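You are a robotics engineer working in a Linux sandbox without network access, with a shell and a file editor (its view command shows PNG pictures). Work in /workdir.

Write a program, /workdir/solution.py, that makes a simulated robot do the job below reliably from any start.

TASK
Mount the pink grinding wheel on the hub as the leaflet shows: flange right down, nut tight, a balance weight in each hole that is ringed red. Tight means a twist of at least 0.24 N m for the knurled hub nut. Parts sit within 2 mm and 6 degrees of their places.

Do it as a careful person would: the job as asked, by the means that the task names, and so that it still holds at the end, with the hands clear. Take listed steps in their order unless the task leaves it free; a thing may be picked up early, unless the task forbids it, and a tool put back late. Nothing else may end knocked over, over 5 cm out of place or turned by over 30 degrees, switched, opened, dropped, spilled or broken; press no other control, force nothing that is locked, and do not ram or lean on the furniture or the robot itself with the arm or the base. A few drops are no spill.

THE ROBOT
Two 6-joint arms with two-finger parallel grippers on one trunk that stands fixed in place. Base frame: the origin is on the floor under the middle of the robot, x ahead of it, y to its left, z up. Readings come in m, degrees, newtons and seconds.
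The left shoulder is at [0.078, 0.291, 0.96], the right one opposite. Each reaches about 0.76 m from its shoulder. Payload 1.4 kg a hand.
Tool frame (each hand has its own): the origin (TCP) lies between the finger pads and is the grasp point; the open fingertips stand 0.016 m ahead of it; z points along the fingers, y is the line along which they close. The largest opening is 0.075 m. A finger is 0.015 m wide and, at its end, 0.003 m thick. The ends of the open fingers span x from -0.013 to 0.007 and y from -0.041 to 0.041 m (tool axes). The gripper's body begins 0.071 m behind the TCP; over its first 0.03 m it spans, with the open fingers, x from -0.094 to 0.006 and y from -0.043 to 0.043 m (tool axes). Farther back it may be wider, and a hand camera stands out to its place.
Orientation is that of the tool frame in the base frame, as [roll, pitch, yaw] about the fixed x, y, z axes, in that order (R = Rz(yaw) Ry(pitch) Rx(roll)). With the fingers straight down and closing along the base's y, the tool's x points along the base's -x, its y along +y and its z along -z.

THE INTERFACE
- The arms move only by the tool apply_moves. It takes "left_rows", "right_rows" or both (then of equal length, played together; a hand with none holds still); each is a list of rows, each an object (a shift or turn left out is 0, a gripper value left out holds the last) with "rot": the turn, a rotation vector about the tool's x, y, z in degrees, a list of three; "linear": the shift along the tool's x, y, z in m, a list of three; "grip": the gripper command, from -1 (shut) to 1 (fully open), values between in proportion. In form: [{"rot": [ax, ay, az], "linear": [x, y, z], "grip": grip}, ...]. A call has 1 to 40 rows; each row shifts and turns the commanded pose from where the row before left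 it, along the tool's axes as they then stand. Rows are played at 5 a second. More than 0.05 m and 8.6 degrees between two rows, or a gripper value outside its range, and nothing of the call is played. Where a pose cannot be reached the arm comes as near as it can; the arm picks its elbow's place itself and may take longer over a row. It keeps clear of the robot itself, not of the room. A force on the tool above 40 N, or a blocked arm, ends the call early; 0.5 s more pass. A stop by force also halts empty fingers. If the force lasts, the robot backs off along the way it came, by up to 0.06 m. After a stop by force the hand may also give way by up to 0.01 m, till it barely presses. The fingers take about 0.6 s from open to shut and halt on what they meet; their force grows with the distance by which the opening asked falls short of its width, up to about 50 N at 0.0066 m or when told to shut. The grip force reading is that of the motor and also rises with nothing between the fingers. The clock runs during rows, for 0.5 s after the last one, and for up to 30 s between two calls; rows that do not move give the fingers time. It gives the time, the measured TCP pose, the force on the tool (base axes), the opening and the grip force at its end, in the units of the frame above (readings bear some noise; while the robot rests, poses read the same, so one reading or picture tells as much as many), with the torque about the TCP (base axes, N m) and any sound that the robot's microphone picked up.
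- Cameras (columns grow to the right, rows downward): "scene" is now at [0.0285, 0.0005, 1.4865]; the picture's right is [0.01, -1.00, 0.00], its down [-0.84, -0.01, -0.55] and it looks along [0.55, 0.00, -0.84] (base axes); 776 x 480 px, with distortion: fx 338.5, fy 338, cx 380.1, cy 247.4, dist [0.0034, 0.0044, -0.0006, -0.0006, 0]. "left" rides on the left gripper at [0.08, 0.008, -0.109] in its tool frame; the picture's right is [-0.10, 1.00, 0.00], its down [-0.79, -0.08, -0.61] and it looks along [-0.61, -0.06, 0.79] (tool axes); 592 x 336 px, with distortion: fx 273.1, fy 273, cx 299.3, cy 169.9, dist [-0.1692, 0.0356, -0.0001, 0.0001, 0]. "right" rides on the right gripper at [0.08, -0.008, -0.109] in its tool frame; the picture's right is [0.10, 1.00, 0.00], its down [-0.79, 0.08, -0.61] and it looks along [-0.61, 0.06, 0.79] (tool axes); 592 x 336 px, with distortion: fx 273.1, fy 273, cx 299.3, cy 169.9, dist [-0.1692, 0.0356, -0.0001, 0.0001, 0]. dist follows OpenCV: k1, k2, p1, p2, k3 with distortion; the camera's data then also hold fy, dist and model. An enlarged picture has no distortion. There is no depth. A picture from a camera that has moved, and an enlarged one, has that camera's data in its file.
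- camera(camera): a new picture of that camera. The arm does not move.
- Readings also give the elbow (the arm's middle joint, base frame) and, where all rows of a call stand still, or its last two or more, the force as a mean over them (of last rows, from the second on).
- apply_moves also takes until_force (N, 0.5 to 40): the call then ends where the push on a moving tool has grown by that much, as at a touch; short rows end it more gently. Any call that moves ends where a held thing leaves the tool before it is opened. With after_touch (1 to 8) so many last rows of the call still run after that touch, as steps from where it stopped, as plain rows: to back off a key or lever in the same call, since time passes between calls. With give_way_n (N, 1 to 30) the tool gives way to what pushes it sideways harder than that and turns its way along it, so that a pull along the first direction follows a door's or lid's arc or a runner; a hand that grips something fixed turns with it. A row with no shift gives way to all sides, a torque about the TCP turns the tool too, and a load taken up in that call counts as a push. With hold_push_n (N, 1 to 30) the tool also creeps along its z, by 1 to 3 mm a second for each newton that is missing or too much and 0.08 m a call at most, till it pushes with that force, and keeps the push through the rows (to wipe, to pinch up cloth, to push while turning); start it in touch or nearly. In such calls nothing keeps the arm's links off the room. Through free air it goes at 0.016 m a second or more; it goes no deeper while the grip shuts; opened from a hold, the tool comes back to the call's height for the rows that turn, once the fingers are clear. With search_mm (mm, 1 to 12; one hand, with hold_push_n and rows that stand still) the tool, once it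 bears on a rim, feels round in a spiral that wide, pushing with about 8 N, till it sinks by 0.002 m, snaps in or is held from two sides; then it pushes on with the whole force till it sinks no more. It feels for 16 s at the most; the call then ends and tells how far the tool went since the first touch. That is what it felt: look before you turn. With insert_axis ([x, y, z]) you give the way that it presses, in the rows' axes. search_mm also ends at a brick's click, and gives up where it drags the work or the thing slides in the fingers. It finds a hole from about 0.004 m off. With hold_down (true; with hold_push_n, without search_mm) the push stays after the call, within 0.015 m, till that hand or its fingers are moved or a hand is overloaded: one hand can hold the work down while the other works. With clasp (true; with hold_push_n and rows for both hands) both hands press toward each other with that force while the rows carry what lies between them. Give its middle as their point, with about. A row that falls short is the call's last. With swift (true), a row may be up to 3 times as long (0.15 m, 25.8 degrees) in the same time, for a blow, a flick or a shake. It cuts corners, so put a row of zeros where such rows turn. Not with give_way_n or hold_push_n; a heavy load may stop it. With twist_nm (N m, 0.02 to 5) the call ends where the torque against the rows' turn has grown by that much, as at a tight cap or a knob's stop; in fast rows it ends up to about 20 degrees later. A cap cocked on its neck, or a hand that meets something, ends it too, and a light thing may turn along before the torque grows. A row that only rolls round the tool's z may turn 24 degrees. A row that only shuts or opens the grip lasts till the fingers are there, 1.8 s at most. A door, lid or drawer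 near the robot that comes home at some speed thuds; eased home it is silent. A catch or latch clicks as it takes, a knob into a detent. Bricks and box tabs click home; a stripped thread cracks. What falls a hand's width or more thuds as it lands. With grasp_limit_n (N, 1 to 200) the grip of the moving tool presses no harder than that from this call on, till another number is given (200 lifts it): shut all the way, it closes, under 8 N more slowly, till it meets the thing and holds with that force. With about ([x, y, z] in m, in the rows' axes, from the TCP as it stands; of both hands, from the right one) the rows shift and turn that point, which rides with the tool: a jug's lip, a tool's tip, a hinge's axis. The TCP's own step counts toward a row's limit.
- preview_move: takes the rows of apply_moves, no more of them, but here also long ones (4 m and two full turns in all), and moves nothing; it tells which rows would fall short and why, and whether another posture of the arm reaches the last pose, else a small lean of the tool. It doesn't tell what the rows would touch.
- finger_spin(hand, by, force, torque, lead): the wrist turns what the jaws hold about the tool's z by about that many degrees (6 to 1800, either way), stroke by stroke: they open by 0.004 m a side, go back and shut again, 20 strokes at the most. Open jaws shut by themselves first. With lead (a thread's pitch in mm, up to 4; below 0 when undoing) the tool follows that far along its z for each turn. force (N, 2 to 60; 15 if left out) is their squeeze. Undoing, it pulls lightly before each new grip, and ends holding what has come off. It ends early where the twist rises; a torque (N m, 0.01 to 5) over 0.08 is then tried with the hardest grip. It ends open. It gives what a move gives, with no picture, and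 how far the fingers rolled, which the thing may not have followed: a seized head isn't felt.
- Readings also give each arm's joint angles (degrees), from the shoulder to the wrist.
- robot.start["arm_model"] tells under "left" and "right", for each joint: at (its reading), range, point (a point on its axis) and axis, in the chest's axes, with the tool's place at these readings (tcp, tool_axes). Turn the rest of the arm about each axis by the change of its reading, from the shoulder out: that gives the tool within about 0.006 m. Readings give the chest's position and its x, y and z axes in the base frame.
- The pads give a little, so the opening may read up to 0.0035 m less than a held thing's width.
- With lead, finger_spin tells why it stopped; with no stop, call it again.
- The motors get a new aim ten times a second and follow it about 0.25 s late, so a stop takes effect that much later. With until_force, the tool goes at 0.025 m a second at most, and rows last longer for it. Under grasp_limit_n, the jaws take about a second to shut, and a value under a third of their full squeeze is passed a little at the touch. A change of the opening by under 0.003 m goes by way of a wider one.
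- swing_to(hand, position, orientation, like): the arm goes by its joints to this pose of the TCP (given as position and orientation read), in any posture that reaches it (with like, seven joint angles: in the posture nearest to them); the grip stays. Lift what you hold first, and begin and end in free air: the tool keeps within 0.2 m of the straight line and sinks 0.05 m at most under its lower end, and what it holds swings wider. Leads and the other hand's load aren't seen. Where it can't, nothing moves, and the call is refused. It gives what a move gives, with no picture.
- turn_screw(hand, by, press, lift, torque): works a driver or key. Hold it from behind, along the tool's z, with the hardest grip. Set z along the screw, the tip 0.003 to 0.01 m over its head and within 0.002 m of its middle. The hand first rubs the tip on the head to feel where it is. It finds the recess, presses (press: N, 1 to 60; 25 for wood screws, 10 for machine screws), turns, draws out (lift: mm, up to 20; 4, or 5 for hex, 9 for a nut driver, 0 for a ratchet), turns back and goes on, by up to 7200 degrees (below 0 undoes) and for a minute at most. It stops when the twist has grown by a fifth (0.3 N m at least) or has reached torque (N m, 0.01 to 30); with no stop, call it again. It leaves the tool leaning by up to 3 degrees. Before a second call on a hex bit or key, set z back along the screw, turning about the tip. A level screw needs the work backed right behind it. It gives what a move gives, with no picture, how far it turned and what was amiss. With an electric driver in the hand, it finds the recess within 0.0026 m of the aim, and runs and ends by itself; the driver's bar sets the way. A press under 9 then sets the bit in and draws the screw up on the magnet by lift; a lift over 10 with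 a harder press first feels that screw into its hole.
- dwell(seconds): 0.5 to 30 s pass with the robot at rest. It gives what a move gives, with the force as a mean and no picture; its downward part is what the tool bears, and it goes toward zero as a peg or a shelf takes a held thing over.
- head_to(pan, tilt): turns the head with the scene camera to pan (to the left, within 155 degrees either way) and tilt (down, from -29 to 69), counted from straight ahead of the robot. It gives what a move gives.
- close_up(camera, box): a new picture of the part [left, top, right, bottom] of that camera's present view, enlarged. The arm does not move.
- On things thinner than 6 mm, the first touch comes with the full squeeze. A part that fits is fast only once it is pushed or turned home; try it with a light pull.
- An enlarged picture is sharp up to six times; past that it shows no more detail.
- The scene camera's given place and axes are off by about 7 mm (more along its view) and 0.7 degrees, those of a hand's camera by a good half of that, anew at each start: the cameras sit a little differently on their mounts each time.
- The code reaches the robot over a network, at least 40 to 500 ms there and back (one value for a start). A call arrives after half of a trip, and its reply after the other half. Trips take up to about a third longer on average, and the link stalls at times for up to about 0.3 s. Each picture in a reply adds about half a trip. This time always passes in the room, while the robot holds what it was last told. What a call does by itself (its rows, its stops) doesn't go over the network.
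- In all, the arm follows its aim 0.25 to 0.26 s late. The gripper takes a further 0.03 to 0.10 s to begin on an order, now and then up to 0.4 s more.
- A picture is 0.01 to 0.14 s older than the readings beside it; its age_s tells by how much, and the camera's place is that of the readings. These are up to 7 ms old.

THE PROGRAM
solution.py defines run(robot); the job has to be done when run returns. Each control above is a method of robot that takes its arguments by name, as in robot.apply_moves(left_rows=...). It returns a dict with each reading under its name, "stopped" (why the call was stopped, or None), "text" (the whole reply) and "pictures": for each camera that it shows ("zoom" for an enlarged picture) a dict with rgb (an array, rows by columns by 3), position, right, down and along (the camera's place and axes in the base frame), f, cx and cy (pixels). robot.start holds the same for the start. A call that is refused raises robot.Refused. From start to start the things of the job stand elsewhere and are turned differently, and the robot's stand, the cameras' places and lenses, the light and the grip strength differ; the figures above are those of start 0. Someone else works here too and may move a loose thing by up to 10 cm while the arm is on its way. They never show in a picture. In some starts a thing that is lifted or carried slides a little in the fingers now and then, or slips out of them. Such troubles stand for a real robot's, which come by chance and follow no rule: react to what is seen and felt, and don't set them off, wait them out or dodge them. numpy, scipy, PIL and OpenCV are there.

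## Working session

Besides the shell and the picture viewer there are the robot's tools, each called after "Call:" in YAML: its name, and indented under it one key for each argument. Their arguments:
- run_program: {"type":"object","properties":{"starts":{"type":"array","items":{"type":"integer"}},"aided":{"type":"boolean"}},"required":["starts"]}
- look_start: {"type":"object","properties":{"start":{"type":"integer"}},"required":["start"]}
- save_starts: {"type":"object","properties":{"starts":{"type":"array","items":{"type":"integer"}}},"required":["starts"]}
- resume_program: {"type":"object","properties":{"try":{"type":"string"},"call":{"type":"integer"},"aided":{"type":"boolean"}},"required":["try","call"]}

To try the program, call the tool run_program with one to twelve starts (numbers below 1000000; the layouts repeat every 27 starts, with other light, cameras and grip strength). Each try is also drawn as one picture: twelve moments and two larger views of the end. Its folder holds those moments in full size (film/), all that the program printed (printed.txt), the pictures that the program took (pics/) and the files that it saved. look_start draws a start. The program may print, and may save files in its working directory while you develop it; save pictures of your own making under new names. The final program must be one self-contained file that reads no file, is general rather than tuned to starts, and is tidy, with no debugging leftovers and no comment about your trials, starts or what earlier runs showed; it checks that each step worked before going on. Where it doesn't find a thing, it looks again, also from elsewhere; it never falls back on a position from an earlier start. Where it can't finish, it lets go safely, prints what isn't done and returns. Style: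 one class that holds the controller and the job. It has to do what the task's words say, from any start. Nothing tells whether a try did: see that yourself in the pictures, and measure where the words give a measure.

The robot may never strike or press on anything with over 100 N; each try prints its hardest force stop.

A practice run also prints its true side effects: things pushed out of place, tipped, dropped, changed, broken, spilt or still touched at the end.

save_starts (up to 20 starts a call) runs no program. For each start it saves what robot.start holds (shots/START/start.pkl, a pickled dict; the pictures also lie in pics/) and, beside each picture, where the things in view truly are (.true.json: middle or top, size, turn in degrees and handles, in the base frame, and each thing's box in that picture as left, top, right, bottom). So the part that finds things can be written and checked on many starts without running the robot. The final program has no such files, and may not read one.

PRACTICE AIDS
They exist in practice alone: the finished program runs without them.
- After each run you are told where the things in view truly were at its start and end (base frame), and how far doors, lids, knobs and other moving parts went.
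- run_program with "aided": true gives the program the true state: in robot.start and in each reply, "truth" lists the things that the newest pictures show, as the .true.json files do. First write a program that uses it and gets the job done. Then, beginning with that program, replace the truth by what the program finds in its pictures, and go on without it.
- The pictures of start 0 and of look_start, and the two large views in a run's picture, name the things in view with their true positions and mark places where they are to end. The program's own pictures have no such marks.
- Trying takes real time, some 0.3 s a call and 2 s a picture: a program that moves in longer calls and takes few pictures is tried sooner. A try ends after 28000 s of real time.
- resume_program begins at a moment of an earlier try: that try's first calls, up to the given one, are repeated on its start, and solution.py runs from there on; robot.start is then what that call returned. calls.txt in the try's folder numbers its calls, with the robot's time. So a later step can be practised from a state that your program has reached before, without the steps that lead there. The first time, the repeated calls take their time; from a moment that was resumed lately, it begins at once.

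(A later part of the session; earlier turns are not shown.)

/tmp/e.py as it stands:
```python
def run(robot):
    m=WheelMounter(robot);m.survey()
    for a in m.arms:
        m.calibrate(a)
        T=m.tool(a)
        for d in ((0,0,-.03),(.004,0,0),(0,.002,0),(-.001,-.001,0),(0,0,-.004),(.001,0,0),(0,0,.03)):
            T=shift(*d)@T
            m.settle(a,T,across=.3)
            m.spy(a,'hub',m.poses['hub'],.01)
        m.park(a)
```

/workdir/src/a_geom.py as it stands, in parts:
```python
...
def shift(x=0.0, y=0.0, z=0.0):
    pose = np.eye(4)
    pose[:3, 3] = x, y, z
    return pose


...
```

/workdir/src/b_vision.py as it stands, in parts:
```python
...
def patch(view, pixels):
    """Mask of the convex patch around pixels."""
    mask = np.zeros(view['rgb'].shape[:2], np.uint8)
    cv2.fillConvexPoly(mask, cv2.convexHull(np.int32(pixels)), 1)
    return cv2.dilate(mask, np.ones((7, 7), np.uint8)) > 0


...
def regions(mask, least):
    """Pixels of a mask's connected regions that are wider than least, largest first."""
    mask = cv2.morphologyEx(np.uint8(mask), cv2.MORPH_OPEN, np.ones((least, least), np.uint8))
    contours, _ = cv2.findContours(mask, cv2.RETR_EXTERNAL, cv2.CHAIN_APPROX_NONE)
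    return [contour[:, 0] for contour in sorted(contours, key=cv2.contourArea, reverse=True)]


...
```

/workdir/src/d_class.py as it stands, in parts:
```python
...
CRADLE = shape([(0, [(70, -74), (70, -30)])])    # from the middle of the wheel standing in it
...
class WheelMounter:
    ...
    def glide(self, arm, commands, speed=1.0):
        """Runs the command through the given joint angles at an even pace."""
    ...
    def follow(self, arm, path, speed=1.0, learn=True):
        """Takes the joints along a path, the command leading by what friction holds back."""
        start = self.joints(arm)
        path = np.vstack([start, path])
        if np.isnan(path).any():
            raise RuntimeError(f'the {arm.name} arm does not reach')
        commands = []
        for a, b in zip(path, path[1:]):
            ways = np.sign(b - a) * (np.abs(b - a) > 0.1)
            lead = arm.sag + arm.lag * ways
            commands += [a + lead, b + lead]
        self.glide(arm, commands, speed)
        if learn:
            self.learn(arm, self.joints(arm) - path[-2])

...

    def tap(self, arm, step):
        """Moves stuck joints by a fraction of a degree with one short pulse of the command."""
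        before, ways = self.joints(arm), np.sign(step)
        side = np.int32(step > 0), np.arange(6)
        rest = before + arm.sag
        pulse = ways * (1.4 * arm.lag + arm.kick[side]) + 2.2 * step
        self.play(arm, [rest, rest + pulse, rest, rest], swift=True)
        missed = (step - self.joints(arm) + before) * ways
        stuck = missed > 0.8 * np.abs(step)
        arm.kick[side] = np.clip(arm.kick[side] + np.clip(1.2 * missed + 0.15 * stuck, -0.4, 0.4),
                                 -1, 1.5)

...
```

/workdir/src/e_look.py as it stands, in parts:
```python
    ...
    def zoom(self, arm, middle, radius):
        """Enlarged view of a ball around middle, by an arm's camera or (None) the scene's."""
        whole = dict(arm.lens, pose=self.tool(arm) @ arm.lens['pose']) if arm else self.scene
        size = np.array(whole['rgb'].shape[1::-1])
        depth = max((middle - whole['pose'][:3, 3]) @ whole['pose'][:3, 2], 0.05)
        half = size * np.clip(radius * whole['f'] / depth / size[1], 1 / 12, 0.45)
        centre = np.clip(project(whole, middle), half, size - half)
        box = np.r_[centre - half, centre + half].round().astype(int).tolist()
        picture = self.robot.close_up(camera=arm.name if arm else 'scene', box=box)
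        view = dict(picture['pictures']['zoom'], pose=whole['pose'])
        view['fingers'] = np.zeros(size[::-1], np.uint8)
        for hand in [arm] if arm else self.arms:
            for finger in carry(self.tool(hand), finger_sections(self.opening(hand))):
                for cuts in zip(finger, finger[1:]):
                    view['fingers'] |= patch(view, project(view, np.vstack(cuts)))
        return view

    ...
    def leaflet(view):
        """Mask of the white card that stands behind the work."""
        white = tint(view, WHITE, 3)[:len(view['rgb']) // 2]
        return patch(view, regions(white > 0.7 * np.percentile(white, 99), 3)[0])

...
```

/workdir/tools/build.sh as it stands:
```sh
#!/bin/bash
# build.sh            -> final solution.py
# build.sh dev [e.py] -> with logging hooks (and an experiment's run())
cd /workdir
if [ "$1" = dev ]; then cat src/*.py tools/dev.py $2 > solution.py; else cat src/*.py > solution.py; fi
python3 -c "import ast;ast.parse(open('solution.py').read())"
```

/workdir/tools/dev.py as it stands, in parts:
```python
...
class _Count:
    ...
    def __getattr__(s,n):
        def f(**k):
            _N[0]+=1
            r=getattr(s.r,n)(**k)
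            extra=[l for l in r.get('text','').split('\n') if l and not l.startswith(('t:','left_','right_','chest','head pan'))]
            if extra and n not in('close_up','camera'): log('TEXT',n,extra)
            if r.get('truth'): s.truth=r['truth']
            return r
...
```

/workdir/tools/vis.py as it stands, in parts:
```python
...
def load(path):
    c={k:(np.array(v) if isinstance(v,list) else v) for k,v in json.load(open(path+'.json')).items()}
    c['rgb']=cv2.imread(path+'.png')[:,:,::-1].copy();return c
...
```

Call:
run_program:
  starts: [0,23]
  aided: true

```text
start 0: the program crashed; ended at 8 s after 5 calls; force stops 0; side effects: none; picture: runs/012_start0/film.png
truly, at the start (base frame, m): pink grinding wheel middle [0.454, 0.209, 0.814], turned -65.0 degrees; wheel flange middle [0.591, -0.06, 0.751], turned 71.0 degrees; balance weight middle [0.373, -0.084, 0.751], turned -16.0 degrees; balance weight middle [0.503, -0.178, 0.751], turned -109.0 degrees; knurled hub nut middle [0.41, 0.051, 0.748], turned -154.0 degrees; small beech block middle [0.442, -0.16, 0.751], turned -90.0 degrees; wheel cradle middle [0.454, 0.209, 0.762], turned -65.0 degrees
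truly, at the end (base frame, m): pink grinding wheel middle [0.454, 0.209, 0.814], turned -65.0 degrees; wheel flange middle [0.591, -0.06, 0.751], turned 71.0 degrees; balance weight middle [0.373, -0.084, 0.751], turned -16.0 degrees; balance weight middle [0.503, -0.178, 0.751], turned -109.0 degrees; knurled hub nut middle [0.41, 0.051, 0.748], turned -154.0 degrees
Traceback (most recent call last):
  File "solution.py", line 854, in run
    m=WheelMounter(robot);m.survey()
                          ~~~~~~~~^^
  File "solution.py", line 842, in g
    r=f(self,*a,**k)
  File "solution.py", line 729, in survey
    view = self.overview(pan)
  File "solution.py", line 675, in overview
    return self.zoom(None, np.array([0.5, 0.05, self.bench]), 0.3)
           ~~~~~~~~~^^^^^^^^^^^^^^^^^^^^^^^^^^^^^^^^^^^^^^^^^^^^^^
  File "solution.py", line 661, in zoom
    view['fingers'] |= patch(view, project(view, np.vstack(cuts)))
ValueError: operands could not be broadcast together with shapes (480,776) (481,776) (480,776)

start 23: the program crashed; ended at 7 s after 5 calls; force stops 0; side effects: none; picture: runs/012_start23/film.png
truly, at the start (base frame, m): pink grinding wheel middle [0.419, 0.338, 0.814], turned -73.0 degrees; wheel flange middle [0.574, 0.03, 0.751], turned 23.0 degrees; balance weight middle [0.347, 0.013, 0.751], turned 155.0 degrees; balance weight middle [0.448, -0.102, 0.751], turned -112.0 degrees; knurled hub nut middle [0.299, 0.194, 0.748], turned 128.0 degrees; small beech block middle [0.392, -0.06, 0.751], turned -90.0 degrees; wheel cradle middle [0.419, 0.338, 0.762], turned -73.0 degrees
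truly, at the end (base frame, m): pink grinding wheel middle [0.419, 0.338, 0.814], turned -73.0 degrees; wheel flange middle [0.574, 0.03, 0.751], turned 23.0 degrees; balance weight middle [0.347, 0.013, 0.751], turned 155.0 degrees; balance weight middle [0.448, -0.102, 0.751], turned -112.0 degrees; knurled hub nut middle [0.299, 0.194, 0.748], turned 128.0 degrees; wheel cradle middle [0.419, 0.338, 0.762], turned -73.0 degrees
Traceback (most recent call last):
  File "solution.py", line 854, in run
    m=WheelMounter(robot);m.survey()
                          ~~~~~~~~^^
  File "solution.py", line 842, in g
    r=f(self,*a,**k)
  File "solution.py", line 729, in survey
    view = self.overview(pan)
  File "solution.py", line 675, in overview
    return self.zoom(None, np.array([0.5, 0.05, self.bench]), 0.3)
           ~~~~~~~~~^^^^^^^^^^^^^^^^^^^^^^^^^^^^^^^^^^^^^^^^^^^^^^
  File "solution.py", line 661, in zoom
    view['fingers'] |= patch(view, project(view, np.vstack(cuts)))
ValueError: operands could not be broadcast together with shapes (480,776) (481,776) (480,776)
```

```bash
cd /workdir; sed -i "s/view\['fingers'\] = np.zeros(size\[::-1\], np.uint8)/view['fingers'] = np.zeros(view['rgb'].shape[:2], np.uint8)/" src/e_look.py
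python3 - <<'EOF'
s=open('/workdir/src/e_look.py').read()
s=s.replace("half = size * np.clip(radius * whole['f'] / depth / size[1], 1 / 12, 0.45)","half = np.clip(radius * whole['f'] / depth, size[0] / 12, size * 0.48)")
s=s.replace("np.array([0.5, 0.05, self.bench]), 0.3)","np.array([0.5, 0.05, self.bench]), 0.48)")
open('/workdir/src/e_look.py','w').write(s)
EOF
tools/build.sh dev /tmp/e.py
```

```text
(no output)
```

Call:
run_program:
  starts: [0]
  aided: true

```text
start 0: the program crashed; ended at 9 s after 10 calls; force stops 0; side effects: none; picture: runs/013_start0/film.png
truly, at the start (base frame, m): pink grinding wheel middle [0.454, 0.209, 0.814], turned -65.0 degrees; wheel flange middle [0.591, -0.06, 0.751], turned 71.0 degrees; balance weight middle [0.373, -0.084, 0.751], turned -16.0 degrees; balance weight middle [0.503, -0.178, 0.751], turned -109.0 degrees; knurled hub nut middle [0.41, 0.051, 0.748], turned -154.0 degrees; small beech block middle [0.442, -0.16, 0.751], turned -90.0 degrees; wheel cradle middle [0.454, 0.209, 0.762], turned -65.0 degrees
truly, at the end (base frame, m): pink grinding wheel middle [0.454, 0.209, 0.814], turned -65.0 degrees; wheel flange middle [0.591, -0.06, 0.751], turned 71.0 degrees; balance weight middle [0.373, -0.084, 0.751], turned -16.0 degrees; balance weight middle [0.503, -0.178, 0.751], turned -109.0 degrees; knurled hub nut middle [0.41, 0.051, 0.748], turned -154.0 degrees
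Traceback (most recent call last):
  File "solution.py", line 854, in run
    m=WheelMounter(robot);m.survey()
                          ~~~~~~~~^^
  File "solution.py", line 842, in g
    r=f(self,*a,**k)
  File "solution.py", line 731, in survey
    if name not in self.poses and self.find(name, view) and name == 'hub':
                                  ~~~~~~~~~^^^^^^^^^^^^
  File "solution.py", line 712, in find
    pose, matched = self.examine(name, view, pixel)
                    ~~~~~~~~~~~~^^^^^^^^^^^^^^^^^^^
  File "solution.py", line 697, in examine
    others = [(CRADLE, shift(*guesses[0][:3, 3]))] * cradled
             ~~~~~~~~~~~~~~~~~~~~~~~~~~~~~~~~~~~~~~^~~~~~~~~
TypeError: can't multiply sequence by non-int of type 'numpy.bool'
```

```bash
cd /workdir; d=$(ls -d runs/*|tail -1); cat $d/log.txt | head -90; file $d/pics/*zoom.png | cut -d, -f2 | sort | uniq -c
```

```text
[0 t0.0] SURVEY []
[1 t0.0] TEXT apply_moves ["left joints allow a turn about the tool's z of: [120.0, -120.0]"]
[1 t3.5]     follow l 1 [50. -5. 85. 81. -0.  0.] err [ 0.21 -0.13 -0.25  0.58 -0.16  0.1 ] sag [-0.1  0.1  0.1 -0.3  0.1 -0. ] lag [0.4 1.1 0.9 1.4 1.1 1. ]
[2 t3.5] TEXT apply_moves ["right joints allow a turn about the tool's z of: [120.0, -120.0]"]
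[2 t6.8]     follow r 1 [-50.  -5.  84.  80.   1.   0.] err [-0.11 -0.03 -1.37 -0.29  0.58  0.45] sag [ 0.1  0.   0.6  0.1 -0.3 -0.2] lag [0.4 1.2 0.4 1.  0.9 1.2]
[6 t7.9]   fit hub q 0.25 d [ 50.8  71.  -52.9   0.1   0.2  -7.2] at [640.4 927.7 697.1] tilt 0.2
[7 t7.9]   fit hub q 0.03 d [-19.3 -19.  -42.8   0.1  -0.    0. ] at [1350.   536.8  707.2] tilt 0.1
[8 t7.9]   fit hub q 0.21 d [-35.9 -23.2  16.5  -0.7   1.2  -2. ] at [438.5 195.5 766.5] tilt 1.4
[9 t7.9]   fit hub q 0.63 d [-20.4 -25.6  17.2   2.3   3.5 -10.7] at [925.8 227.3 767.2] tilt 4.2bash: file: command not found
```

```bash
cd /workdir; d=$(ls -d runs/*|tail -1); python3 -c "
import cv2,glob,json
for f in sorted(glob.glob('$d/pics/*zoom.png')): print(cv2.imread(f).shape, json.load(open(f[:-3]+'json'))['f'])"; grep close_up $d/calls.txt | cut -c1-150
```

```text
(481, 776, 3) 437.6
(481, 776, 3) 1257.0
(481, 776, 3) 1265.9
(481, 776, 3) 1261.0
(481, 776, 3) 1253.0
(481, 776, 3) 1265.9
5 8.0 s close_up
6 8.2 s close_up
7 8.3 s close_up
8 8.6 s close_up
9 8.8 s close_up
10 9.0 s close_up
```

```bash
cd /workdir; python3 - <<'EOF'
s=open('/workdir/src/e_look.py').read()
s=s.replace("half = np.clip(radius * whole['f'] / depth, size[0] / 12, size * 0.48)","half = size * np.clip(radius * whole['f'] / depth / size[1], 1 / 12, 0.48)")
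s=s.replace("np.array([0.5, 0.05, self.bench]), 0.48)","np.array([0.5, 0.05, self.bench]), 0.3)")
s=s.replace("others = [(CRADLE, shift(*guesses[0][:3, 3]))] * cradled","others = [(CRADLE, shift(*guesses[0][:3, 3]))] if cradled else []")
s=s.replace('''        return patch(view, regions(white > 0.7 * np.percentile(white, 99), 3)[0])''','''        cards = [patch(view, card) for card in regions(white > 0.7 * np.percentile(white, 99), 3)]
        return np.any([card for card in cards if card.sum() > max(map(np.sum, cards)) / 3], 0)''')
open('/workdir/src/e_look.py','w').write(s)
s=open('/workdir/tools/dev.py').read()
s=s.replace("'head pan'))","'head pan','left joints','right joints'))")
open('/workdir/tools/dev.py','w').write(s)
EOF
tools/build.sh dev /tmp/e.py
```

```text
(no output)
```

Call:
run_program:
  starts: [0]
  aided: true

```text
start 0: the program ran to its end; ended at 222 s after 191 calls; force stops 0; side effects: none; picture: runs/014_start0/film.png
truly, at the start (base frame, m): pink grinding wheel middle [0.454, 0.209, 0.814], turned -65.0 degrees; wheel flange middle [0.591, -0.06, 0.751], turned 71.0 degrees; balance weight middle [0.373, -0.084, 0.751], turned -16.0 degrees; balance weight middle [0.503, -0.178, 0.751], turned -109.0 degrees; knurled hub nut middle [0.41, 0.051, 0.748], turned -154.0 degrees; small beech block middle [0.442, -0.16, 0.751], turned -90.0 degrees; wheel cradle middle [0.454, 0.209, 0.762], turned -65.0 degrees
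truly, at the end (base frame, m): pink grinding wheel middle [0.454, 0.209, 0.814], turned -65.0 degrees; wheel flange middle [0.591, -0.06, 0.751], turned 71.0 degrees; balance weight middle [0.373, -0.084, 0.751], turned -16.0 degrees; balance weight middle [0.503, -0.178, 0.751], turned -109.0 degrees; knurled hub nut middle [0.41, 0.051, 0.748], turned -154.0 degrees
```

```bash
cd /workdir; d=$(ls -d runs/*|tail -1); cat $d/log.txt | head -100
```

```text
[0 t0.0] SURVEY []
[1 t3.5]     follow l 1 [50. -5. 85. 81. -0.  0.] err [ 0.21 -0.13 -0.25  0.58 -0.16  0.1 ] sag [-0.1  0.1  0.1 -0.3  0.1 -0. ] lag [0.4 1.1 0.9 1.4 1.1 1. ]
[2 t6.8]     follow r 1 [-50.  -5.  84.  80.   1.   0.] err [-0.11 -0.03 -1.37 -0.29  0.58  0.45] sag [ 0.1  0.   0.6  0.1 -0.3 -0.2] lag [0.4 1.2 0.4 1.  0.9 1.2]
[6 t7.9]   fit hub q 0.17 d [ -4.1  17.3 -50.   -0.5   0.2  -1.9] at [469.4 234.  700. ] tilt 0.6
[7 t7.9]   fit hub q 0.82 d [ 25.1   3.4 -19.3  -0.1   0.1  -0.2] at [499.8  42.3 730.7] tilt 0.2
[8 t7.9]   fit wheel q 0.84 d [ 11.1 -15.8  -2.3  -0.    0.2  24.6] at [454.  202.8 802.4] tilt 90.2
[8 t7.9]   fit wheel q 0.22 d [36.7 -6.7 11.8 -0.5 -0.4  0.4] at [479.5 211.8 750.5] tilt 0.6
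[9 t7.9]   fit flange q 0.83 d [10.2 29.3  0.8 -0.2  0.3 25.6] at [588.1 -68.1 731.5] tilt 0.4
[10 t7.9]   fit nut q 0.13 d [ 15.3 -11.    0.3  -0.    0.    0. ] at [935.  440.1 731. ] tilt 0.0
[11 t7.9]   fit nut q 0.75 d [-0.4  1.1 -5.3 -0.1  0.8  0. ] at [410.7  44.1 725.4] tilt 0.8
[12 t7.9]   fit weight q 0.65 d [-0.1 -0.5 -0.1 -0.1 -0.6 -0. ] at [371.2 -91.7 730.6] tilt 0.6
[12 t7.9]   fit weight q 0.25 d [  1.8   2.9  -0.    0.    0.1 -15.3] at [359.  -88.3 736.6] tilt 90.1
[13 t7.9]   fit weight q 0.69 d [ 1.6 -0.5 -1.  -0.1 -0.2 -0.1] at [ 501.4 -186.6  729.7] tilt 0.3
[13 t7.9]   fit weight q 0.36 d [  6.1   3.5  -0.2   0.1   0.2 -22. ] at [ 491.9 -182.6  736.5] tilt 90.2
[13 t7.9] CALIBRATE ['left']
[14 t11.3]   grip (0.075,) 0.0749 0.1
[15 t16.0]     follow l 2 [-36.  29.  78.  57.  -9. -29.] err [0.28 0.43 0.64 0.6  0.94 0.93] sag [-0.1 -0.1  0.1 -1.2 -0.9 -0.6] lag [0.4 0.9 0.9 0.4 0.2 0.4]
[16 t16.0]   fit x q 0.61 d [-14.3  -5.7   9.4  -0.1   0.    0. ] at [394.7  47.6 942.9] tilt 161.9
[17 t16.0]   fit hub q 0.82 d [19.3  1.5 18.   1.5 -4.3 -1.1] at [519.2  43.8 748.7] tilt 4.4
[18 t16.0]   fit hub q 0.84 d [-0.1  0.1  0.2 -0.  -0.1 -0.1] at [519.1  44.  749. ] tilt 4.5
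[18 t16.0]   reconcile [ 0.78  1.02  0.85  0.91  3.24 -1.24] [ 3.02 -0.4   0.55] res [array([ 0.1, -0. ,  0. , -0.2,  0.3,  0.1])]
[19 t19.2]     follow l 2 [-21.  16.  99.  38.  14.  29.] err [-0.56 -0.43 -0.54  0.28 -2.18 -1.79] sag [ 0.4 -0.   0.3 -1.2 -0.   0.4] lag [0.2 1.1 0.7 0.4 0.2 0.2]
[20 t19.2]   fit hub q 0.84 d [-1.2 -4.2  0.9 -0.9  0.   0.3] at [498.6  38.2 731.6] tilt 1.1
[21 t19.2]   fit hub q 0.83 d [-1.1  1.1 -0.2  0.1  0.2  0.1] at [497.6  39.3 731.4] tilt 1.0
[21 t19.2]   reconcile [ 0.89  1.61  0.29  0.85  2.95 -0.78] [ 0.24 -0.18  1.44] res [array([-0.8, -1.1,  0.3, -0.5,  0.5,  0.3]), array([ 0.8,  1.1, -0.3,  0.5,  0. , -0.2])]
[22 t20.9]     follow l 1 [-21.  21.  99.  37.  15.  30.] err [-0.01 -0.   -0.02  0.09  0.19 -0.19] sag [ 0.4 -0.   0.3 -1.2 -0.   0.4] lag [0.2 1.1 0.7 0.5 0.2 0.3]
[23 t22.2]     tap [ 0.    0.    0.   -0.31  0.    0.45] got [-0.   -0.11  0.02 -0.05 -0.06  0.32]
[24 t23.6]     tap [ 0.    0.    0.   -0.25  0.    0.  ] got [ 0.01 -0.02  0.09 -0.69 -0.06 -0.06]
[25 t24.9]     tap [ 0.    0.    0.    0.29  0.   -0.31] got [ 0.07  0.01 -0.02  0.02  0.03  0.06]
[26 t25.9]     follow l 1 [-21.  21. 100.  37.  14.  30.] err [ 0.03  0.03 -0.05  0.05  0.06  0.87] sag [ 0.4 -0.   0.3 -1.2 -0.   0.4] lag [0.2 1.1 0.7 0.5 0.2 0.3]
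[27 t26.9]     follow l 1 [-21.  21. 100.  37.  14.  30.] err [ 0.01  0.    0.   -0.02 -0.03  0.83] sag [ 0.4 -0.   0.3 -1.2 -0.   0.4] lag [0.2 1.1 0.7 0.5 0.2 0.3]
[28 t28.2]     tap [0.   0.   0.   0.34 0.27 0.  ] got [-0.02 -0.03  0.01  0.   -0.02  0.16]
[29 t29.2]     follow l 1 [-21.  21.  99.  37.  14.  30.] err [ 0.04  0.05 -0.02 -0.01  0.02  0.96] sag [ 0.4 -0.   0.3 -1.2 -0.   0.4] lag [0.2 1.1 0.7 0.5 0.2 0.3]
[30 t30.5]     tap [0.   0.   0.   0.35 0.31 0.  ] got [-0.02 -0.01  0.04 -0.06 -0.06  0.06]
[31 t31.5]     follow l 1 [-21.  21. 100.  37.  14.  30.] err [ 0.03  0.   -0.    0.02  0.03  1.  ] sag [ 0.4 -0.   0.3 -1.2 -0.   0.4] lag [0.2 1.1 0.7 0.5 0.2 0.3]
[32 t32.9]     tap [0.   0.   0.   0.33 0.3  0.  ] got [0. 0. 0. 0. 0. 0.]
[33 t34.2]     tap [0.   0.   0.   0.33 0.3  0.  ] got [-0.05 -0.05  0.02 -0.02  0.12 -0.06]
[33 t34.2]   settle False 12 calls, left [-1.4  0.4 -1.6 -0.9 -2.7  0.3]
[34 t34.2]   fit hub q 0.83 d [-1.  -1.9  0.7 -0.5 -0.2 -0. ] at [498.8  40.5 731.4] tilt 0.7
[35 t35.5]     follow l 1 [-21.  21. 100.  37.  15.  31.] err [ 0.07  0.05 -0.01 -0.01  0.05 -0.29] sag [ 0.4 -0.   0.3 -1.2 -0.   0.5] lag [0.2 1.1 0.7 0.5 0.2 0.4]
[36 t36.8]     tap [ 0.   0.   0.  -0.4  0.   0. ] got [ 0.03 -0.01 -0.03 -0.45 -0.    0.17]
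[37 t38.2]     tap [ 0.    0.18  0.    0.    0.   -0.66] got [-0.03 -0.03  0.04 -0.04 -0.05 -0.12]
[38 t39.5]     tap [ 0.    0.19  0.    0.    0.   -0.48] got [ 0.07  0.09  0.09 -0.16  0.03  0.07]
[39 t40.5]     follow l 1 [-20.  21. 100.  36.  15.  31.] err [ 0.2   0.06 -0.06 -0.09  0.05  1.18] sag [ 0.4 -0.   0.3 -1.2 -0.   0.5] lag [0.2 1.1 0.7 0.5 0.2 0.4]
[40 t41.6]     follow l 1 [-20.  21. 100.  36.  15.  30.] err [ 0.04  0.03 -0.04 -0.12 -0.03  1.41] sag [ 0.4 -0.   0.3 -1.2 -0.  -0. ] lag [0.2 1.1 0.7 0.5 0.2 0.9]
[41 t43.0]     tap [ 0.    0.    0.    0.32  0.61 -0.15] got [ 0.01 -0.07  0.14 -0.13  0.3  -0.71]
[42 t44.4]     tap [0.   0.   0.   0.23 0.21 0.  ] got [ 0.12 -0.01 -0.01  0.04  0.23  0.02]
[43 t45.7]     tap [0.   0.   0.   0.22 0.27 0.  ] got [-0.03 -0.    0.02 -0.07  0.12 -0.04]
[44 t47.1]     tap [ 0.    0.    0.    0.23  0.   -0.21] got [-0.02 -0.01  0.06 -0.06  0.01 -0.55]
[45 t48.4]     tap [0.   0.   0.   0.23 0.   0.6 ] got [ 0.07 -0.01 -0.09  0.14  0.05  0.69]
[46 t49.8]     tap [0.   0.   0.   0.23 0.16 0.  ] got [ 0.02 -0.02  0.05 -0.04  0.18  0.1 ]
[46 t49.8]   settle False 12 calls, left [-0.9  0.2 -1.6  0.1 -2.2  0.3]
[47 t49.8]   fit hub q 0.79 d [-1.  -1.8  1.1 -0.6 -0.3 -0.1] at [498.8  40.6 731.8] tilt 0.7
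[48 t51.3]     tap [ 0.    0.    0.    0.45 -0.5   0.53] got [-0.01 -0.02  0.08 -0.09 -0.07  0.6 ]
[49 t52.7]     tap [ 0.    0.    0.    0.45 -0.44  0.  ] got [ 0.04 -0.01  0.04 -0.02  0.02  0.04]
[50 t54.0]     tap [ 0.    0.    0.    0.42 -0.34  0.  ] got [ 0.05  0.01 -0.   -0.07 -0.11 -0.06]
[51 t55.4]     tap [ 0.    0.    0.    0.48 -0.12  0.  ] got [ 0.18  0.02  0.02 -0.02  0.03  0.08]
[52 t56.4]     follow l 1 [-20.  21. 100.  35.  15.  29.] err [ 0.07 -0.02  0.06 -0.09 -0.07  0.37] sag [ 0.4 -0.   0.3 -1.2 -0.  -0.1] lag [0.2 1.1 0.7 0.5 0.2 1. ]
[53 t57.7]     tap [0.   0.   0.   0.42 0.35 0.  ] got [ 0.01 -0.01  0.06 -0.09  0.14  0.  ]
[54 t59.1]     tap [0.   0.   0.   0.43 0.25 0.  ] got [ 0.04  0.02 -0.01 -0.17  0.11 -0.01]
[55 t60.4]     tap [0.   0.   0.   0.61 0.23 0.  ] got [ 0.02  0.05 -0.08  0.08  0.1   0.03]
[56 t61.8]     tap [0.   0.   0.   0.62 0.2  0.  ] got [ 0.04 -0.04  0.05 -0.04  0.15  0.03]
[57 t63.1]     tap [0.   0.   0.   0.61 0.15 0.  ] got [-0.    0.01 -0.01 -0.09  0.05 -0.03]
[58 t64.5]     tap [0.   0.   0.   0.71 0.09 0.  ] got [ 0.04  0.02  0.   -0.16 -0.02 -0.  ]
[59 t65.9]     tap [0.   0.   0.   0.85 0.2  0.  ] got [-0.01 -0.01  0.04 -0.03 -0.   -0.  ]
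[59 t65.9]   settle False 12 calls, left [-3.5  0.6 -1.1  0.7 -1.9 -0.3]
[60 t65.9]   fit hub q 0.78 d [-0.7 -1.2  0.6 -0.6 -0.2 -0. ] at [499.1  41.1 731.3] tilt 0.7
[61 t67.0]     follow l 1 [-20.  21. 100.  35.  16.  29.] err [ 0.01  0.01 -0.02 -0.89 -0.54  0.03] sag [ 0.4 -0.   0.3 -1.2 -0.  -0.1] lag [0.2 1.1 0.7 0.5 0.2 1. ]
[62 t67.9]     follow l 1 [-20.  21. 100.  35.  16.  29.] err [ 0.03 -0.01  0.02 -0.92 -0.56  0.03] sag [ 0.4 -0.   0.3 -1.2 -0.  -0.1] lag [0.2 1.1 0.7 0.5 0.2 1. ]
[63 t68.9]     follow l 1 [-20.  21. 100.  35.  16.  29.] err [ 0.04 -0.01  0.04 -0.95 -0.66 -0.06] sag [ 0.4 -0.   0.3 -1.2 -0.  -0.1] lag [0.2 1.1 0.7 0.5 0.2 1. ]
[64 t70.4]     tap [0.   0.   0.   0.9  0.74 0.  ] got [ 0.24  0.05 -0.06  0.19  0.5   0.09]
[65 t71.7]     tap [0.   0.   0.   0.79 0.86 0.  ] got [ 0.29 -0.    0.06  0.09  0.66 -0.05]
[66 t72.7]     follow l 1 [-19.  21. 100.  35.  17.  29.] err [ 0.14 -0.01 -0.04 -0.54 -0.84 -0.04] sag [ 0.4 -0.   0.3 -1.2 -0.  -0.1] lag [0.2 1.1 0.7 0.5 0.2 1. ]
[67 t73.6]     follow l 1 [-19.  21. 100.  35.  17.  29.] err [-0.   -0.03  0.01 -0.52 -1.19 -0.  ] sag [ 0.4 -0.   0.3 -1.2 -0.  -0.1] lag [0.2 1.1 0.7 0.5 0.2 1. ]
[68 t74.6]     follow l 1 [-19.  21. 100.  35.  17.  29.] err [ 0.06  0.04 -0.04 -0.47 -1.11 -0.02] sag [ 0.4 -0.   0.3 -1.2 -0.  -0.1] lag [0.2 1.1 0.7 0.5 0.2 1. ]
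[69 t75.6]     follow l 1 [-19.  21. 100.  35.  17.  29.] err [ 0.    0.    0.   -0.51 -1.25  0.  ] sag [ 0.4 -0.   0.3 -1.2 -0.  -0.1] lag [0.2 1.1 0.7 0.5 0.2 1. ]
[70 t76.5]     follow l 1 [-19.  21. 100.  35.  17.  29.] err [ 0.03 -0.01  0.02 -0.51 -1.24  0.03] sag [ 0.4 -0.   0.3 -1.2 -0.  -0.1] lag [0.2 1.1 0.7 0.5 0.2 1. ]
[71 t77.5]     follow l 1 [-19.  21. 100.  35.  17.  29.] err [ 0.    0.01  0.01 -0.51 -1.32  0.  ] sag [ 0.4 -0.   0.3 -1.2 -0.  -0.1] lag [0.2 1.1 0.7 0.5 0.2 1. ]
[72 t78.4]     follow l 1 [-19.  21. 100.  35.  17.  29.] err [ 0.01  0.    0.02 -0.51 -1.31  0.01] sag [ 0.4 -0.   0.3 -1.2 -0.  -0.1] lag [0.2 1.1 0.7 0.5 0.2 1. ]
[72 t78.4]   settle False 12 calls, left [-3.7 -2.9 -1.2  1.8 -2.8 -0.6]
[73 t78.4]   fit hub q 0.76 d [-1.1 -2.1  0.7 -0.6 -0.1 -0. ] at [498.8  40.2 731.4] tilt 0.8
[74 t79.8]     follow l 1 [-19.  21. 100.  35.  17.  29.] err [ 0.04 -0.13  0.08 -0.12 -1.09  0.03] sag [ 0.4  0.1  0.3 -1.2 -0.  -0.1] lag [0.2 1.1 0.7 0.5 0.2 1. ]
[75 t80.7]     follow l 1 [-19.  21. 100.  35.  18.  29.] err [-0.   -0.09  0.03 -0.04 -1.14 -0.03] sag [ 0.4  0.1  0.3 -1.2 -0.  -0.1] lag [0.2 1.1 0.7 0.5 0.2 1. ]
[76 t81.7]     follow l 1 [-19.  21. 100.  35.  18.  29.] err [ 0.04  0.04 -0.09  0.11 -1.02  0.05] sag [ 0.4  0.1  0.3 -1.2 -0.  -0.1] lag [0.2 1.1 0.7 0.5 0.2 1. ]
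[77 t82.6]     follow l 1 [-19.  21. 100.  35.  18.  29.] err [-0.02 -0.05  0.08 -0.12 -1.08 -0.04] sag [ 0.4  0.1  0.3 -1.2 -0.  -0.1] lag [0.2 1.1 0.7 0.5 0.2 1. ]
[78 t83.6]     follow l 1 [-19.  21. 100.  35.  18.  29.] err [-0.01  0.01  0.01 -0.02 -1.03 -0.01] sag [ 0.4  0.1  0.3 -1.2 -0.  -0.1] lag [0.2 1.1 0.7 0.5 0.2 1. ]
[79 t84.5]     follow l 1 [-19.  21. 100.  35.  18.  29.] err [ 0.04  0.01  0.01 -0.4  -0.93 -0.04] sag [ 0.4  0.1  0.3 -1.2 -0.  -0.1] lag [0.2 1.1 0.7 0.5 0.2 1. ]
[80 t85.5]     follow l 1 [-19.  21. 100.  35.  18.  29.] err [ 0.02  0.04 -0.03  0.   -1.    0.02] sag [ 0.4  0.1  0.3 -1.2 -0.  -0.1] lag [0.2 1.1 0.7 0.5 0.2 1. ]
[81 t86.5]     follow l 1 [-19.  21. 100.  35.  18.  29.] err [ 0.01 -0.03  0.04 -0.42 -1.06  0.01] sag [ 0.4  0.1  0.3 -1.2 -0.  -0.1] lag [0.2 1.1 0.7 0.5 0.2 1. ]
[82 t87.4]     follow l 1 [-19.  21. 100.  35.  18.  29.] err [ 0.01 -0.04  0.07 -0.11 -1.03 -0.01] sag [ 0.4  0.1  0.3 -1.2 -0.  -0.1] lag [0.2 1.1 0.7 0.5 0.2 1. ]
[83 t88.4]     follow l 1 [-19.  21. 100.  35.  18.  29.] err [-0.02  0.03 -0.02 -0.38 -0.99  0.  ] sag [ 0.4  0.1  0.3 -1.2 -0.  -0.1] lag [0.2 1.1 0.7 0.5 0.2 1. ]
[84 t89.3]     follow l 1 [-19.  21. 100.  35.  18.  29.] err [ 0.02  0.01 -0.02  0.01 -0.94  0.02] sag [ 0.4  0.1  0.3 -1.2 -0.  -0.1] lag [0.2 1.1 0.7 0.5 0.2 1. ]
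[85 t90.3]     follow l 1 [-19.  21. 100.  35.  18.  29.] err [ 0.01 -0.03  0.02 -0.4  -0.99  0.01] sag [ 0.4  0.1  0.3 -1.2 -0.  -0.1] lag [0.2 1.1 0.7 0.5 0.2 1. ]
[85 t90.3]   settle False 12 calls, left [-2.6 -2.2 -1.1  2.2 -3.5 -0.5]
[86 t90.3]   fit hub q 0.76 d [-1.1 -1.9  0.8 -0.6 -0.2  0. ] at [498.8  40.4 731.5] tilt 0.8
[87 t91.4]     follow l 1 [-19.  21. 100.  35.  18.  29.] err [ 0.    0.02 -0.03  0.01 -0.9   0.  ] sag [ 0.4  0.1  0.3 -1.2 -0.  -0.1] lag [0.2 1.1 0.7 0.5 0.2 1. ]
[88 t92.4]     follow l 1 [-19.  21. 100.  35.  18.  29.] err [-0.03  0.01 -0.02 -0.   -0.92 -0.03] sag [ 0.4  0.1  0.3 -1.2 -0.  -0.1] lag [0.2 1.1 0.7 0.5 0.2 1. ]
[89 t93.7]     tap [0.   0.   0.   0.2  0.85 0.  ] got [ 0.02  0.01 -0.01  0.01  0.64 -0.05]
[90 t95.1]     tap [0.   0.   0.   0.19 0.24 0.  ] got [-0.07  0.02 -0.05  0.04  0.01  0.03]
[91 t96.5]     tap [0.   0.   0.   0.22 0.07 0.  ] got [ 0.    0.01  0.01 -0.02  0.    0.  ]
```

```bash
cd /workdir; python3 - <<'EOF'
s=open('/workdir/src/d_class.py').read()
a=s.index("        commands = []\n        for a, b in zip(path");b=s.index("    def tap(")
s=s[:a]+'''        commands, ways = [], np.zeros(6)
        for a, b in zip(path, path[1:]):
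            ways = np.where(np.abs(b - a) > 0.1, np.sign(b - a), ways)
            commands += [a + arm.sag + arm.lag * ways, b + arm.sag + arm.lag * ways]
        self.glide(arm, commands, speed)
        if learn:
            self.learn(arm, path, ways)

    def learn(self, arm, path, ways):
        """Updates sag and lag from how far the joints stayed behind at the end of a path."""
        joints = self.joints(arm)
        arm.doubt += np.eye(2) * min(0.01 + 0.001 * np.ptp(path, axis=0).sum(), 0.08)
        for j in np.flatnonzero(ways):
            row = np.array([1, ways[j]])
            surprise = arm.command[j] - joints[j] - row @ (arm.sag[j], arm.lag[j])
            if ((joints[j] - path[:, j]) * ways[j]).max() < 0.3:    # it never broke loose
                surprise = ways[j] * max(surprise * ways[j] - 0.3, 0)
            gain = arm.doubt[j] @ row / (row @ arm.doubt[j] @ row + 0.03)
            arm.sag[j] += gain[0] * surprise
            arm.lag[j] = np.clip(arm.lag[j] + gain[1] * surprise, 0.2, 3)
            arm.doubt[j] -= np.outer(gain, row @ arm.doubt[j])

'''+s[b:]
open('/workdir/src/d_class.py','w').write(s)
EOF
tools/build.sh dev /tmp/e.py
```

```text
(no output)
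```

Call:
run_program:
  starts: [0,23]
  aided: true

```text
start 0: the program ran to its end; ended at 143 s after 122 calls; force stops 0; side effects: none; picture: runs/015_start0/film.png
truly, at the start (base frame, m): pink grinding wheel middle [0.454, 0.209, 0.814], turned -65.0 degrees; wheel flange middle [0.591, -0.06, 0.751], turned 71.0 degrees; balance weight middle [0.373, -0.084, 0.751], turned -16.0 degrees; balance weight middle [0.503, -0.178, 0.751], turned -109.0 degrees; knurled hub nut middle [0.41, 0.051, 0.748], turned -154.0 degrees; small beech block middle [0.442, -0.16, 0.751], turned -90.0 degrees; wheel cradle middle [0.454, 0.209, 0.762], turned -65.0 degrees
truly, at the end (base frame, m): pink grinding wheel middle [0.454, 0.209, 0.814], turned -65.0 degrees; wheel flange middle [0.591, -0.06, 0.751], turned 71.0 degrees; balance weight middle [0.373, -0.084, 0.751], turned -16.0 degrees; balance weight middle [0.503, -0.178, 0.751], turned -109.0 degrees; knurled hub nut middle [0.41, 0.051, 0.748], turned -154.0 degrees

start 23: the program ran to its end; ended at 183 s after 152 calls; force stops 0; side effects: none; picture: runs/015_start23/film.png
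truly, at the start (base frame, m): pink grinding wheel middle [0.419, 0.338, 0.814], turned -73.0 degrees; wheel flange middle [0.574, 0.03, 0.751], turned 23.0 degrees; balance weight middle [0.347, 0.013, 0.751], turned 155.0 degrees; balance weight middle [0.448, -0.102, 0.751], turned -112.0 degrees; knurled hub nut middle [0.299, 0.194, 0.748], turned 128.0 degrees; small beech block middle [0.392, -0.06, 0.751], turned -90.0 degrees; wheel cradle middle [0.419, 0.338, 0.762], turned -73.0 degrees
truly, at the end (base frame, m): pink grinding wheel middle [0.419, 0.338, 0.814], turned -73.0 degrees; wheel flange middle [0.574, 0.03, 0.751], turned 23.0 degrees; balance weight middle [0.347, 0.013, 0.751], turned 155.0 degrees; balance weight middle [0.448, -0.102, 0.751], turned -112.0 degrees; knurled hub nut middle [0.299, 0.194, 0.748], turned 128.0 degrees; wheel cradle middle [0.419, 0.338, 0.762], turned -73.0 degrees
```

```bash
cd /workdir; for d in $(ls -d runs/*|tail -2); do grep -E "settle|reconcile" $d/log.txt | cut -c1-170; done; d=$(ls -d runs/*|tail -1); grep -E "tap|follow" $d/log.txt | sed -n 3,40p
```

```text
[19 t16.2]   reconcile [ 0.69  1.    0.85  0.88  3.14 -1.17] [2.83 0.12 0.26] res [array([ 0.1,  0. ,  0. , -0.2,  0.3,  0. ])]
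[22 t19.4]   reconcile [ 0.53  1.61  0.36  0.79  2.74 -1.06] [0.95 1.76 1.42] res [array([-0.6, -1.3,  0.5, -0.6,  0.5,  0.2]), array([ 0.7,  1.3, -0.5,  0.5,  0.1, -0.2]
[29 t29.2]   settle False 7 calls, left [-0.   0.1 -1.  -1.3 -2.6  1. ]
[35 t36.2]   settle False 5 calls, left [-0.  -0.  -1.2 -1.2 -1.8  0.4]
[43 t46.0]   settle False 7 calls, left [-0.  -0.  -0.6 -1.6 -1.9 -0. ]
[51 t55.7]   settle False 7 calls, left [ 0.1 -0.   0.3 -1.2 -1.7  1.2]
[55 t59.9]   settle False 3 calls, left [-0.   0.  -1.5 -1.1 -2.2  0.4]
[58 t62.8]   settle False 2 calls, left [-0.   0.  -1.5 -1.3 -1.7  1.2]
[63 t67.8]   settle True 4 calls, left [ 0.   0.1  0.1 -0.3  1.1  0.6]
[70 t77.8]   reconcile [-0.52  0.6   0.72  0.68  0.45 -0.21] [ 0.44 -5.7  -0.63] res [array([ 0. , -0.1, -0. , -0. ,  0. ,  0. ])]
[73 t81.1]   reconcile [-0.54  0.09  0.66  1.22  0.25 -0.06] [ 2.55 -5.37 -5.71] res [array([-0.1, -0.5,  0.8, -0.2, -0.1,  0.1]), array([ 0.1,  0.4, -0.9,  0.1,  0. , -0
[85 t97.6]   settle False 12 calls, left [-0.1  0.1  0.9  1.9 -2.   0.2]
[91 t104.4]   settle True 5 calls, left [-0.  -0.1 -0.2  1.5 -1.1  0.8]
[95 t108.7]   settle True 3 calls, left [ 0.  -0.  -0.7  1.2 -1.2  0. ]
[97 t110.2]   settle True 1 calls, left [ 0.2 -0.1 -0.1  1.4 -1.5  0. ]
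[105 t119.9]   settle False 7 calls, left [-0.  -0.1 -0.1  1.7 -1.7 -0.1]
[110 t125.5]   settle False 4 calls, left [ 0.1 -0.1 -0.9  1.8 -1.   0.5]
[120 t137.9]   settle True 9 calls, left [-0.2 -0.3  0.9 -0.5  0.4 -0. ]
[24 t17.4]   reconcile [ 0.48  0.57  0.13 -1.07  1.11 -1.27] [  4.61  -2.18 -18.06] res [array([ 0.1, -0. , -0.3, -0.1, -0. ,  0. ])]
[27 t20.6]   reconcile [-1.16 -0.29  0.55 -0.03  0.62 -2.08] [ 11.19   2.34 -19.32] res [array([ 3. ,  0.3,  0.1, -0.4, -0.3,  0.8]), array([-2.8, -0.3, -0.5, -0.3,  0.2,
[39 t37.2]   settle False 12 calls, left [-0.3  0.3 -0.4 -1.4 -3.5  1.6]
[52 t53.8]   settle False 12 calls, left [ 0.3 -0.6 -0.5 -1.4 -2.8  1.3]
[59 t62.7]   settle False 6 calls, left [-0.1  0.2 -0.6 -1.8 -2.9  0.2]
[65 t69.7]   settle False 5 calls, left [-0.1  0.  -0.7 -1.3 -3.1  0.7]
[72 t78.3]   settle False 6 calls, left [-0.1  0.1  0.1 -1.4 -3.7  0.8]
[84 t93.5]   settle False 11 calls, left [-0.1  0.2 -0.3 -1.4 -3.5  0.1]
[91 t101.8]   settle True 6 calls, left [ 0.1  0.2  0.4 -0.3  0.2  0.6]
[98 t111.9]   reconcile [-0.95  1.73  1.15  0.75  2.42 -0.6 ] [ 6.88 -1.61 -5.75] res [array([ 0.1, -0. , -0.1, -0.2, -0. ,  0. ])]
[101 t115.5]   reconcile [-1.72  1.6   1.41  0.82  2.   -1.22] [ 4.44  2.61 -7.36] res [array([-0. ,  0.5,  1.6, -0.3, -0.2,  0.1]), array([ 0.1, -0.5, -1.7, -0.1, -0.2, 
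[113 t132.9]   settle False 12 calls, left [-0.   0.1  0.6  1.5 -2.1  0.3]
[116 t135.7]   settle True 2 calls, left [ 0.1  0.2 -0.4  1.5 -0.9  1.1]
[119 t138.7]   settle True 2 calls, left [-0.1  0.3 -0.3  1.2 -1.1  0.1]
[132 t155.8]   settle False 12 calls, left [ 0.1  0.7  0.1  1.3 -1.7  0.5]
[143 t170.1]   settle False 10 calls, left [-0.  -0.  -0.4  1.2 -1.7  1.1]
[145 t171.7]   settle True 1 calls, left [ 0.2 -0.1 -0.5  1.2 -1.4  1.1]
[150 t177.4]   settle True 4 calls, left [-0.2  0.2 -1.1 -0.4 -0.2  0.2]
[21 t17.4]     follow l 2 [-33.   0. 122.  32. -16. -29.] err [-0.21  0.04 -0.05  0.46 -0.34 -0.3 ] sag [ 0.2  0.   0.  -0.3  0.2  0.2] lag [0.5 1.1 1.  1.4 1.  1. ]
[25 t20.6]     follow l 2 [-14.  11. 104.  47.  10.  27.] err [ 0.39  0.08  0.4  -0.78 -0.35 -1.29] sag [ 0.   0.  -0.1  0.   0.3  0.8] lag [0.3 1.1 1.1 1.8 1.2 1.5]
[28 t22.6]     follow l 1 [-14.  16. 104.  45.  10.  29.] err [-0.   -0.18  0.11 -0.7   0.82  1.42] sag [ 0.   0.1 -0.1  0.4  0.3  0.8] lag [0.3 1.1 1.1 1.5 1.2 1.5]
[29 t24.0]     tap [ 0.    0.    0.    0.43 -0.5   0.  ] got [-0.02 -0.09  0.05  0.62 -0.41  0.15]
[30 t25.4]     tap [ 0.    0.    0.   -0.23 -0.1   0.  ] got [-0.02  0.06 -0.11  0.03 -0.04  0.17]
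[31 t26.8]     tap [ 0.    0.    0.   -0.12 -0.06  0.  ] got [ 0.04 -0.07  0.1  -0.11  0.04  0.32]
[32 t28.2]     tap [ 0.    0.    0.   -0.12  0.   -0.36] got [ 0.02  0.01 -0.02 -0.23 -0.02  0.17]
[33 t29.2]     follow l 1 [-14.  16. 104.  45.  10.  29.] err [ 0.03 -0.02  0.02 -0.01  0.03  0.57] sag [ 0.   0.1 -0.1  0.4  0.3  0.6] lag [0.3 1.1 1.1 1.5 1.2 1.8]
[34 t30.6]     tap [0.   0.29 0.   0.   0.   0.  ] got [-0.04  0.22  0.    0.08 -0.09 -0.09]
[35 t32.0]     tap [0.   0.   0.   0.   0.   0.19] got [-0.05 -0.01  0.03 -0.03  0.11  1.29]
[36 t33.0]     follow l 1 [-14.  16. 104.  45.  10.  29.] err [-0.01 -0.01  0.01 -0.05 -0.01 -0.54] sag [ 0.   0.1 -0.1  0.4  0.3  0.7] lag [0.3 1.1 1.1 1.5 1.2 1.6]
[37 t34.4]     tap [ 0.    0.    0.    0.   -0.31  0.  ] got [ 0.04  0.    0.    0.03 -0.35  0.04]
[38 t35.8]     tap [ 0.    0.    0.   -0.11  0.   -0.6 ] got [-0.09 -0.04  0.03 -0.04 -0.07 -0.28]
[39 t37.2]     tap [ 0.    0.    0.   -0.06  0.    0.14] got [-0.08  0.1  -0.11  0.03 -0.01  0.69]
[41 t38.9]     tap [ 0.    0.    0.   -0.83 -0.42  0.  ] got [ 0.06 -0.05  0.1  -0.8  -0.53  0.13]
[42 t39.9]     follow l 1 [-14.  16. 104.  45.   9.  28.] err [ 0.13 -0.01 -0.   -0.01 -0.    0.12] sag [ 0.   0.1 -0.1  0.4  0.3  0.7] lag [0.3 1.1 1.1 1.5 1.2 1.7]
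[43 t41.2]     tap [ 0.   0.   0.  -0.2  0.3  0. ] got [ 0.05  0.01 -0.05 -0.18  0.65  0.21]
[44 t42.7]     tap [ 0.    0.    0.    0.06 -0.21  0.  ] got [-0.02  0.05 -0.03  0.16 -0.1   0.01]
[45 t44.1]     tap [0.   0.   0.   0.   0.   0.62] got [ 0.   -0.04  0.08 -0.09  0.05  1.33]
[46 t45.5]     tap [ 0.    0.    0.    0.    0.   -0.58] got [-0.01 -0.03  0.05 -0.05 -0.05 -0.2 ]
[47 t46.9]     tap [ 0.    0.    0.    0.    0.   -0.48] got [ 0.    0.03 -0.04  0.06  0.1  -0.28]
[48 t48.2]     tap [ 0.    0.    0.    0.   -0.05  0.  ] got [-0.03  0.05 -0.08  0.09 -0.09  0.17]
[49 t49.6]     tap [ 0.    0.    0.    0.    0.   -0.14] got [ 0.05  0.    0.   -0.01 -0.01 -0.05]
[50 t51.0]     tap [ 0.    0.    0.   -0.06  0.   -0.62] got [-0.16  0.04 -0.03 -0.28 -0.06 -0.29]
[51 t52.5]     tap [ 0.    0.    0.    0.28 -0.22  0.  ] got [ 0.02 -0.01 -0.02  0.41 -0.16  0.17]
[52 t53.8]     tap [ 0.    0.    0.   -0.1   0.   -0.23] got [ 0.06 -0.03  0.07 -0.07 -0.06 -0.24]
[54 t55.7]     tap [ 0.    0.    0.    0.   -0.49  0.  ] got [-0.08 -0.04  0.   -0.03 -0.53  0.01]
[55 t57.1]     tap [ 0.    0.    0.    0.   -0.29 -0.71] got [-0.    0.05 -0.05  0.02 -0.37 -0.38]
[56 t58.5]     tap [ 0.    0.    0.    0.    0.   -0.65] got [ 0.08  0.01 -0.02  0.02  0.03 -0.2 ]
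[57 t59.9]     tap [ 0.    0.    0.    0.    0.15 -0.42] got [ 0.11 -0.01  0.   -0.    0.4  -0.19]
[58 t61.3]     tap [ 0.    0.    0.    0.    0.   -0.17] got [-0.1  -0.02  0.05 -0.08 -0.08 -0.3 ]
[59 t62.7]     tap [ 0.    0.    0.    0.   -0.18  0.  ] got [ 0.04  0.08 -0.11  0.13 -0.04  0.05]
[61 t64.5]     tap [0.   0.   0.   0.18 0.38 0.  ] got [ 0.06 -0.04  0.03  0.43  0.34  0.02]
[62 t65.9]     tap [ 0.    0.    0.   -0.27  0.17  0.  ] got [-0.05  0.    0.02 -0.24  0.24  0.02]
[63 t67.3]     tap [0.   0.   0.   0.   0.   0.69] got [-0.06 -0.03  0.02 -0.04  0.05  1.37]
[64 t68.3]     follow l 1 [-14.  17. 104.  45.   9.  29.] err [ 0.15  0.02 -0.02  0.01  0.05  0.2 ] sag [ 0.   0.1 -0.1  0.4  0.3  0.7] lag [0.3 1.1 1.1 1.5 1.2 1.7]
[65 t69.7]     tap [ 0.    0.    0.    0.    0.   -0.19] got [-0.02 -0.    0.   -0.02 -0.03 -0.11]
[67 t71.3]     tap [ 0.    0.73  0.   -0.17  0.    0.  ] got [ 0.06  1.33 -0.02 -0.15  0.02  0.02]
```

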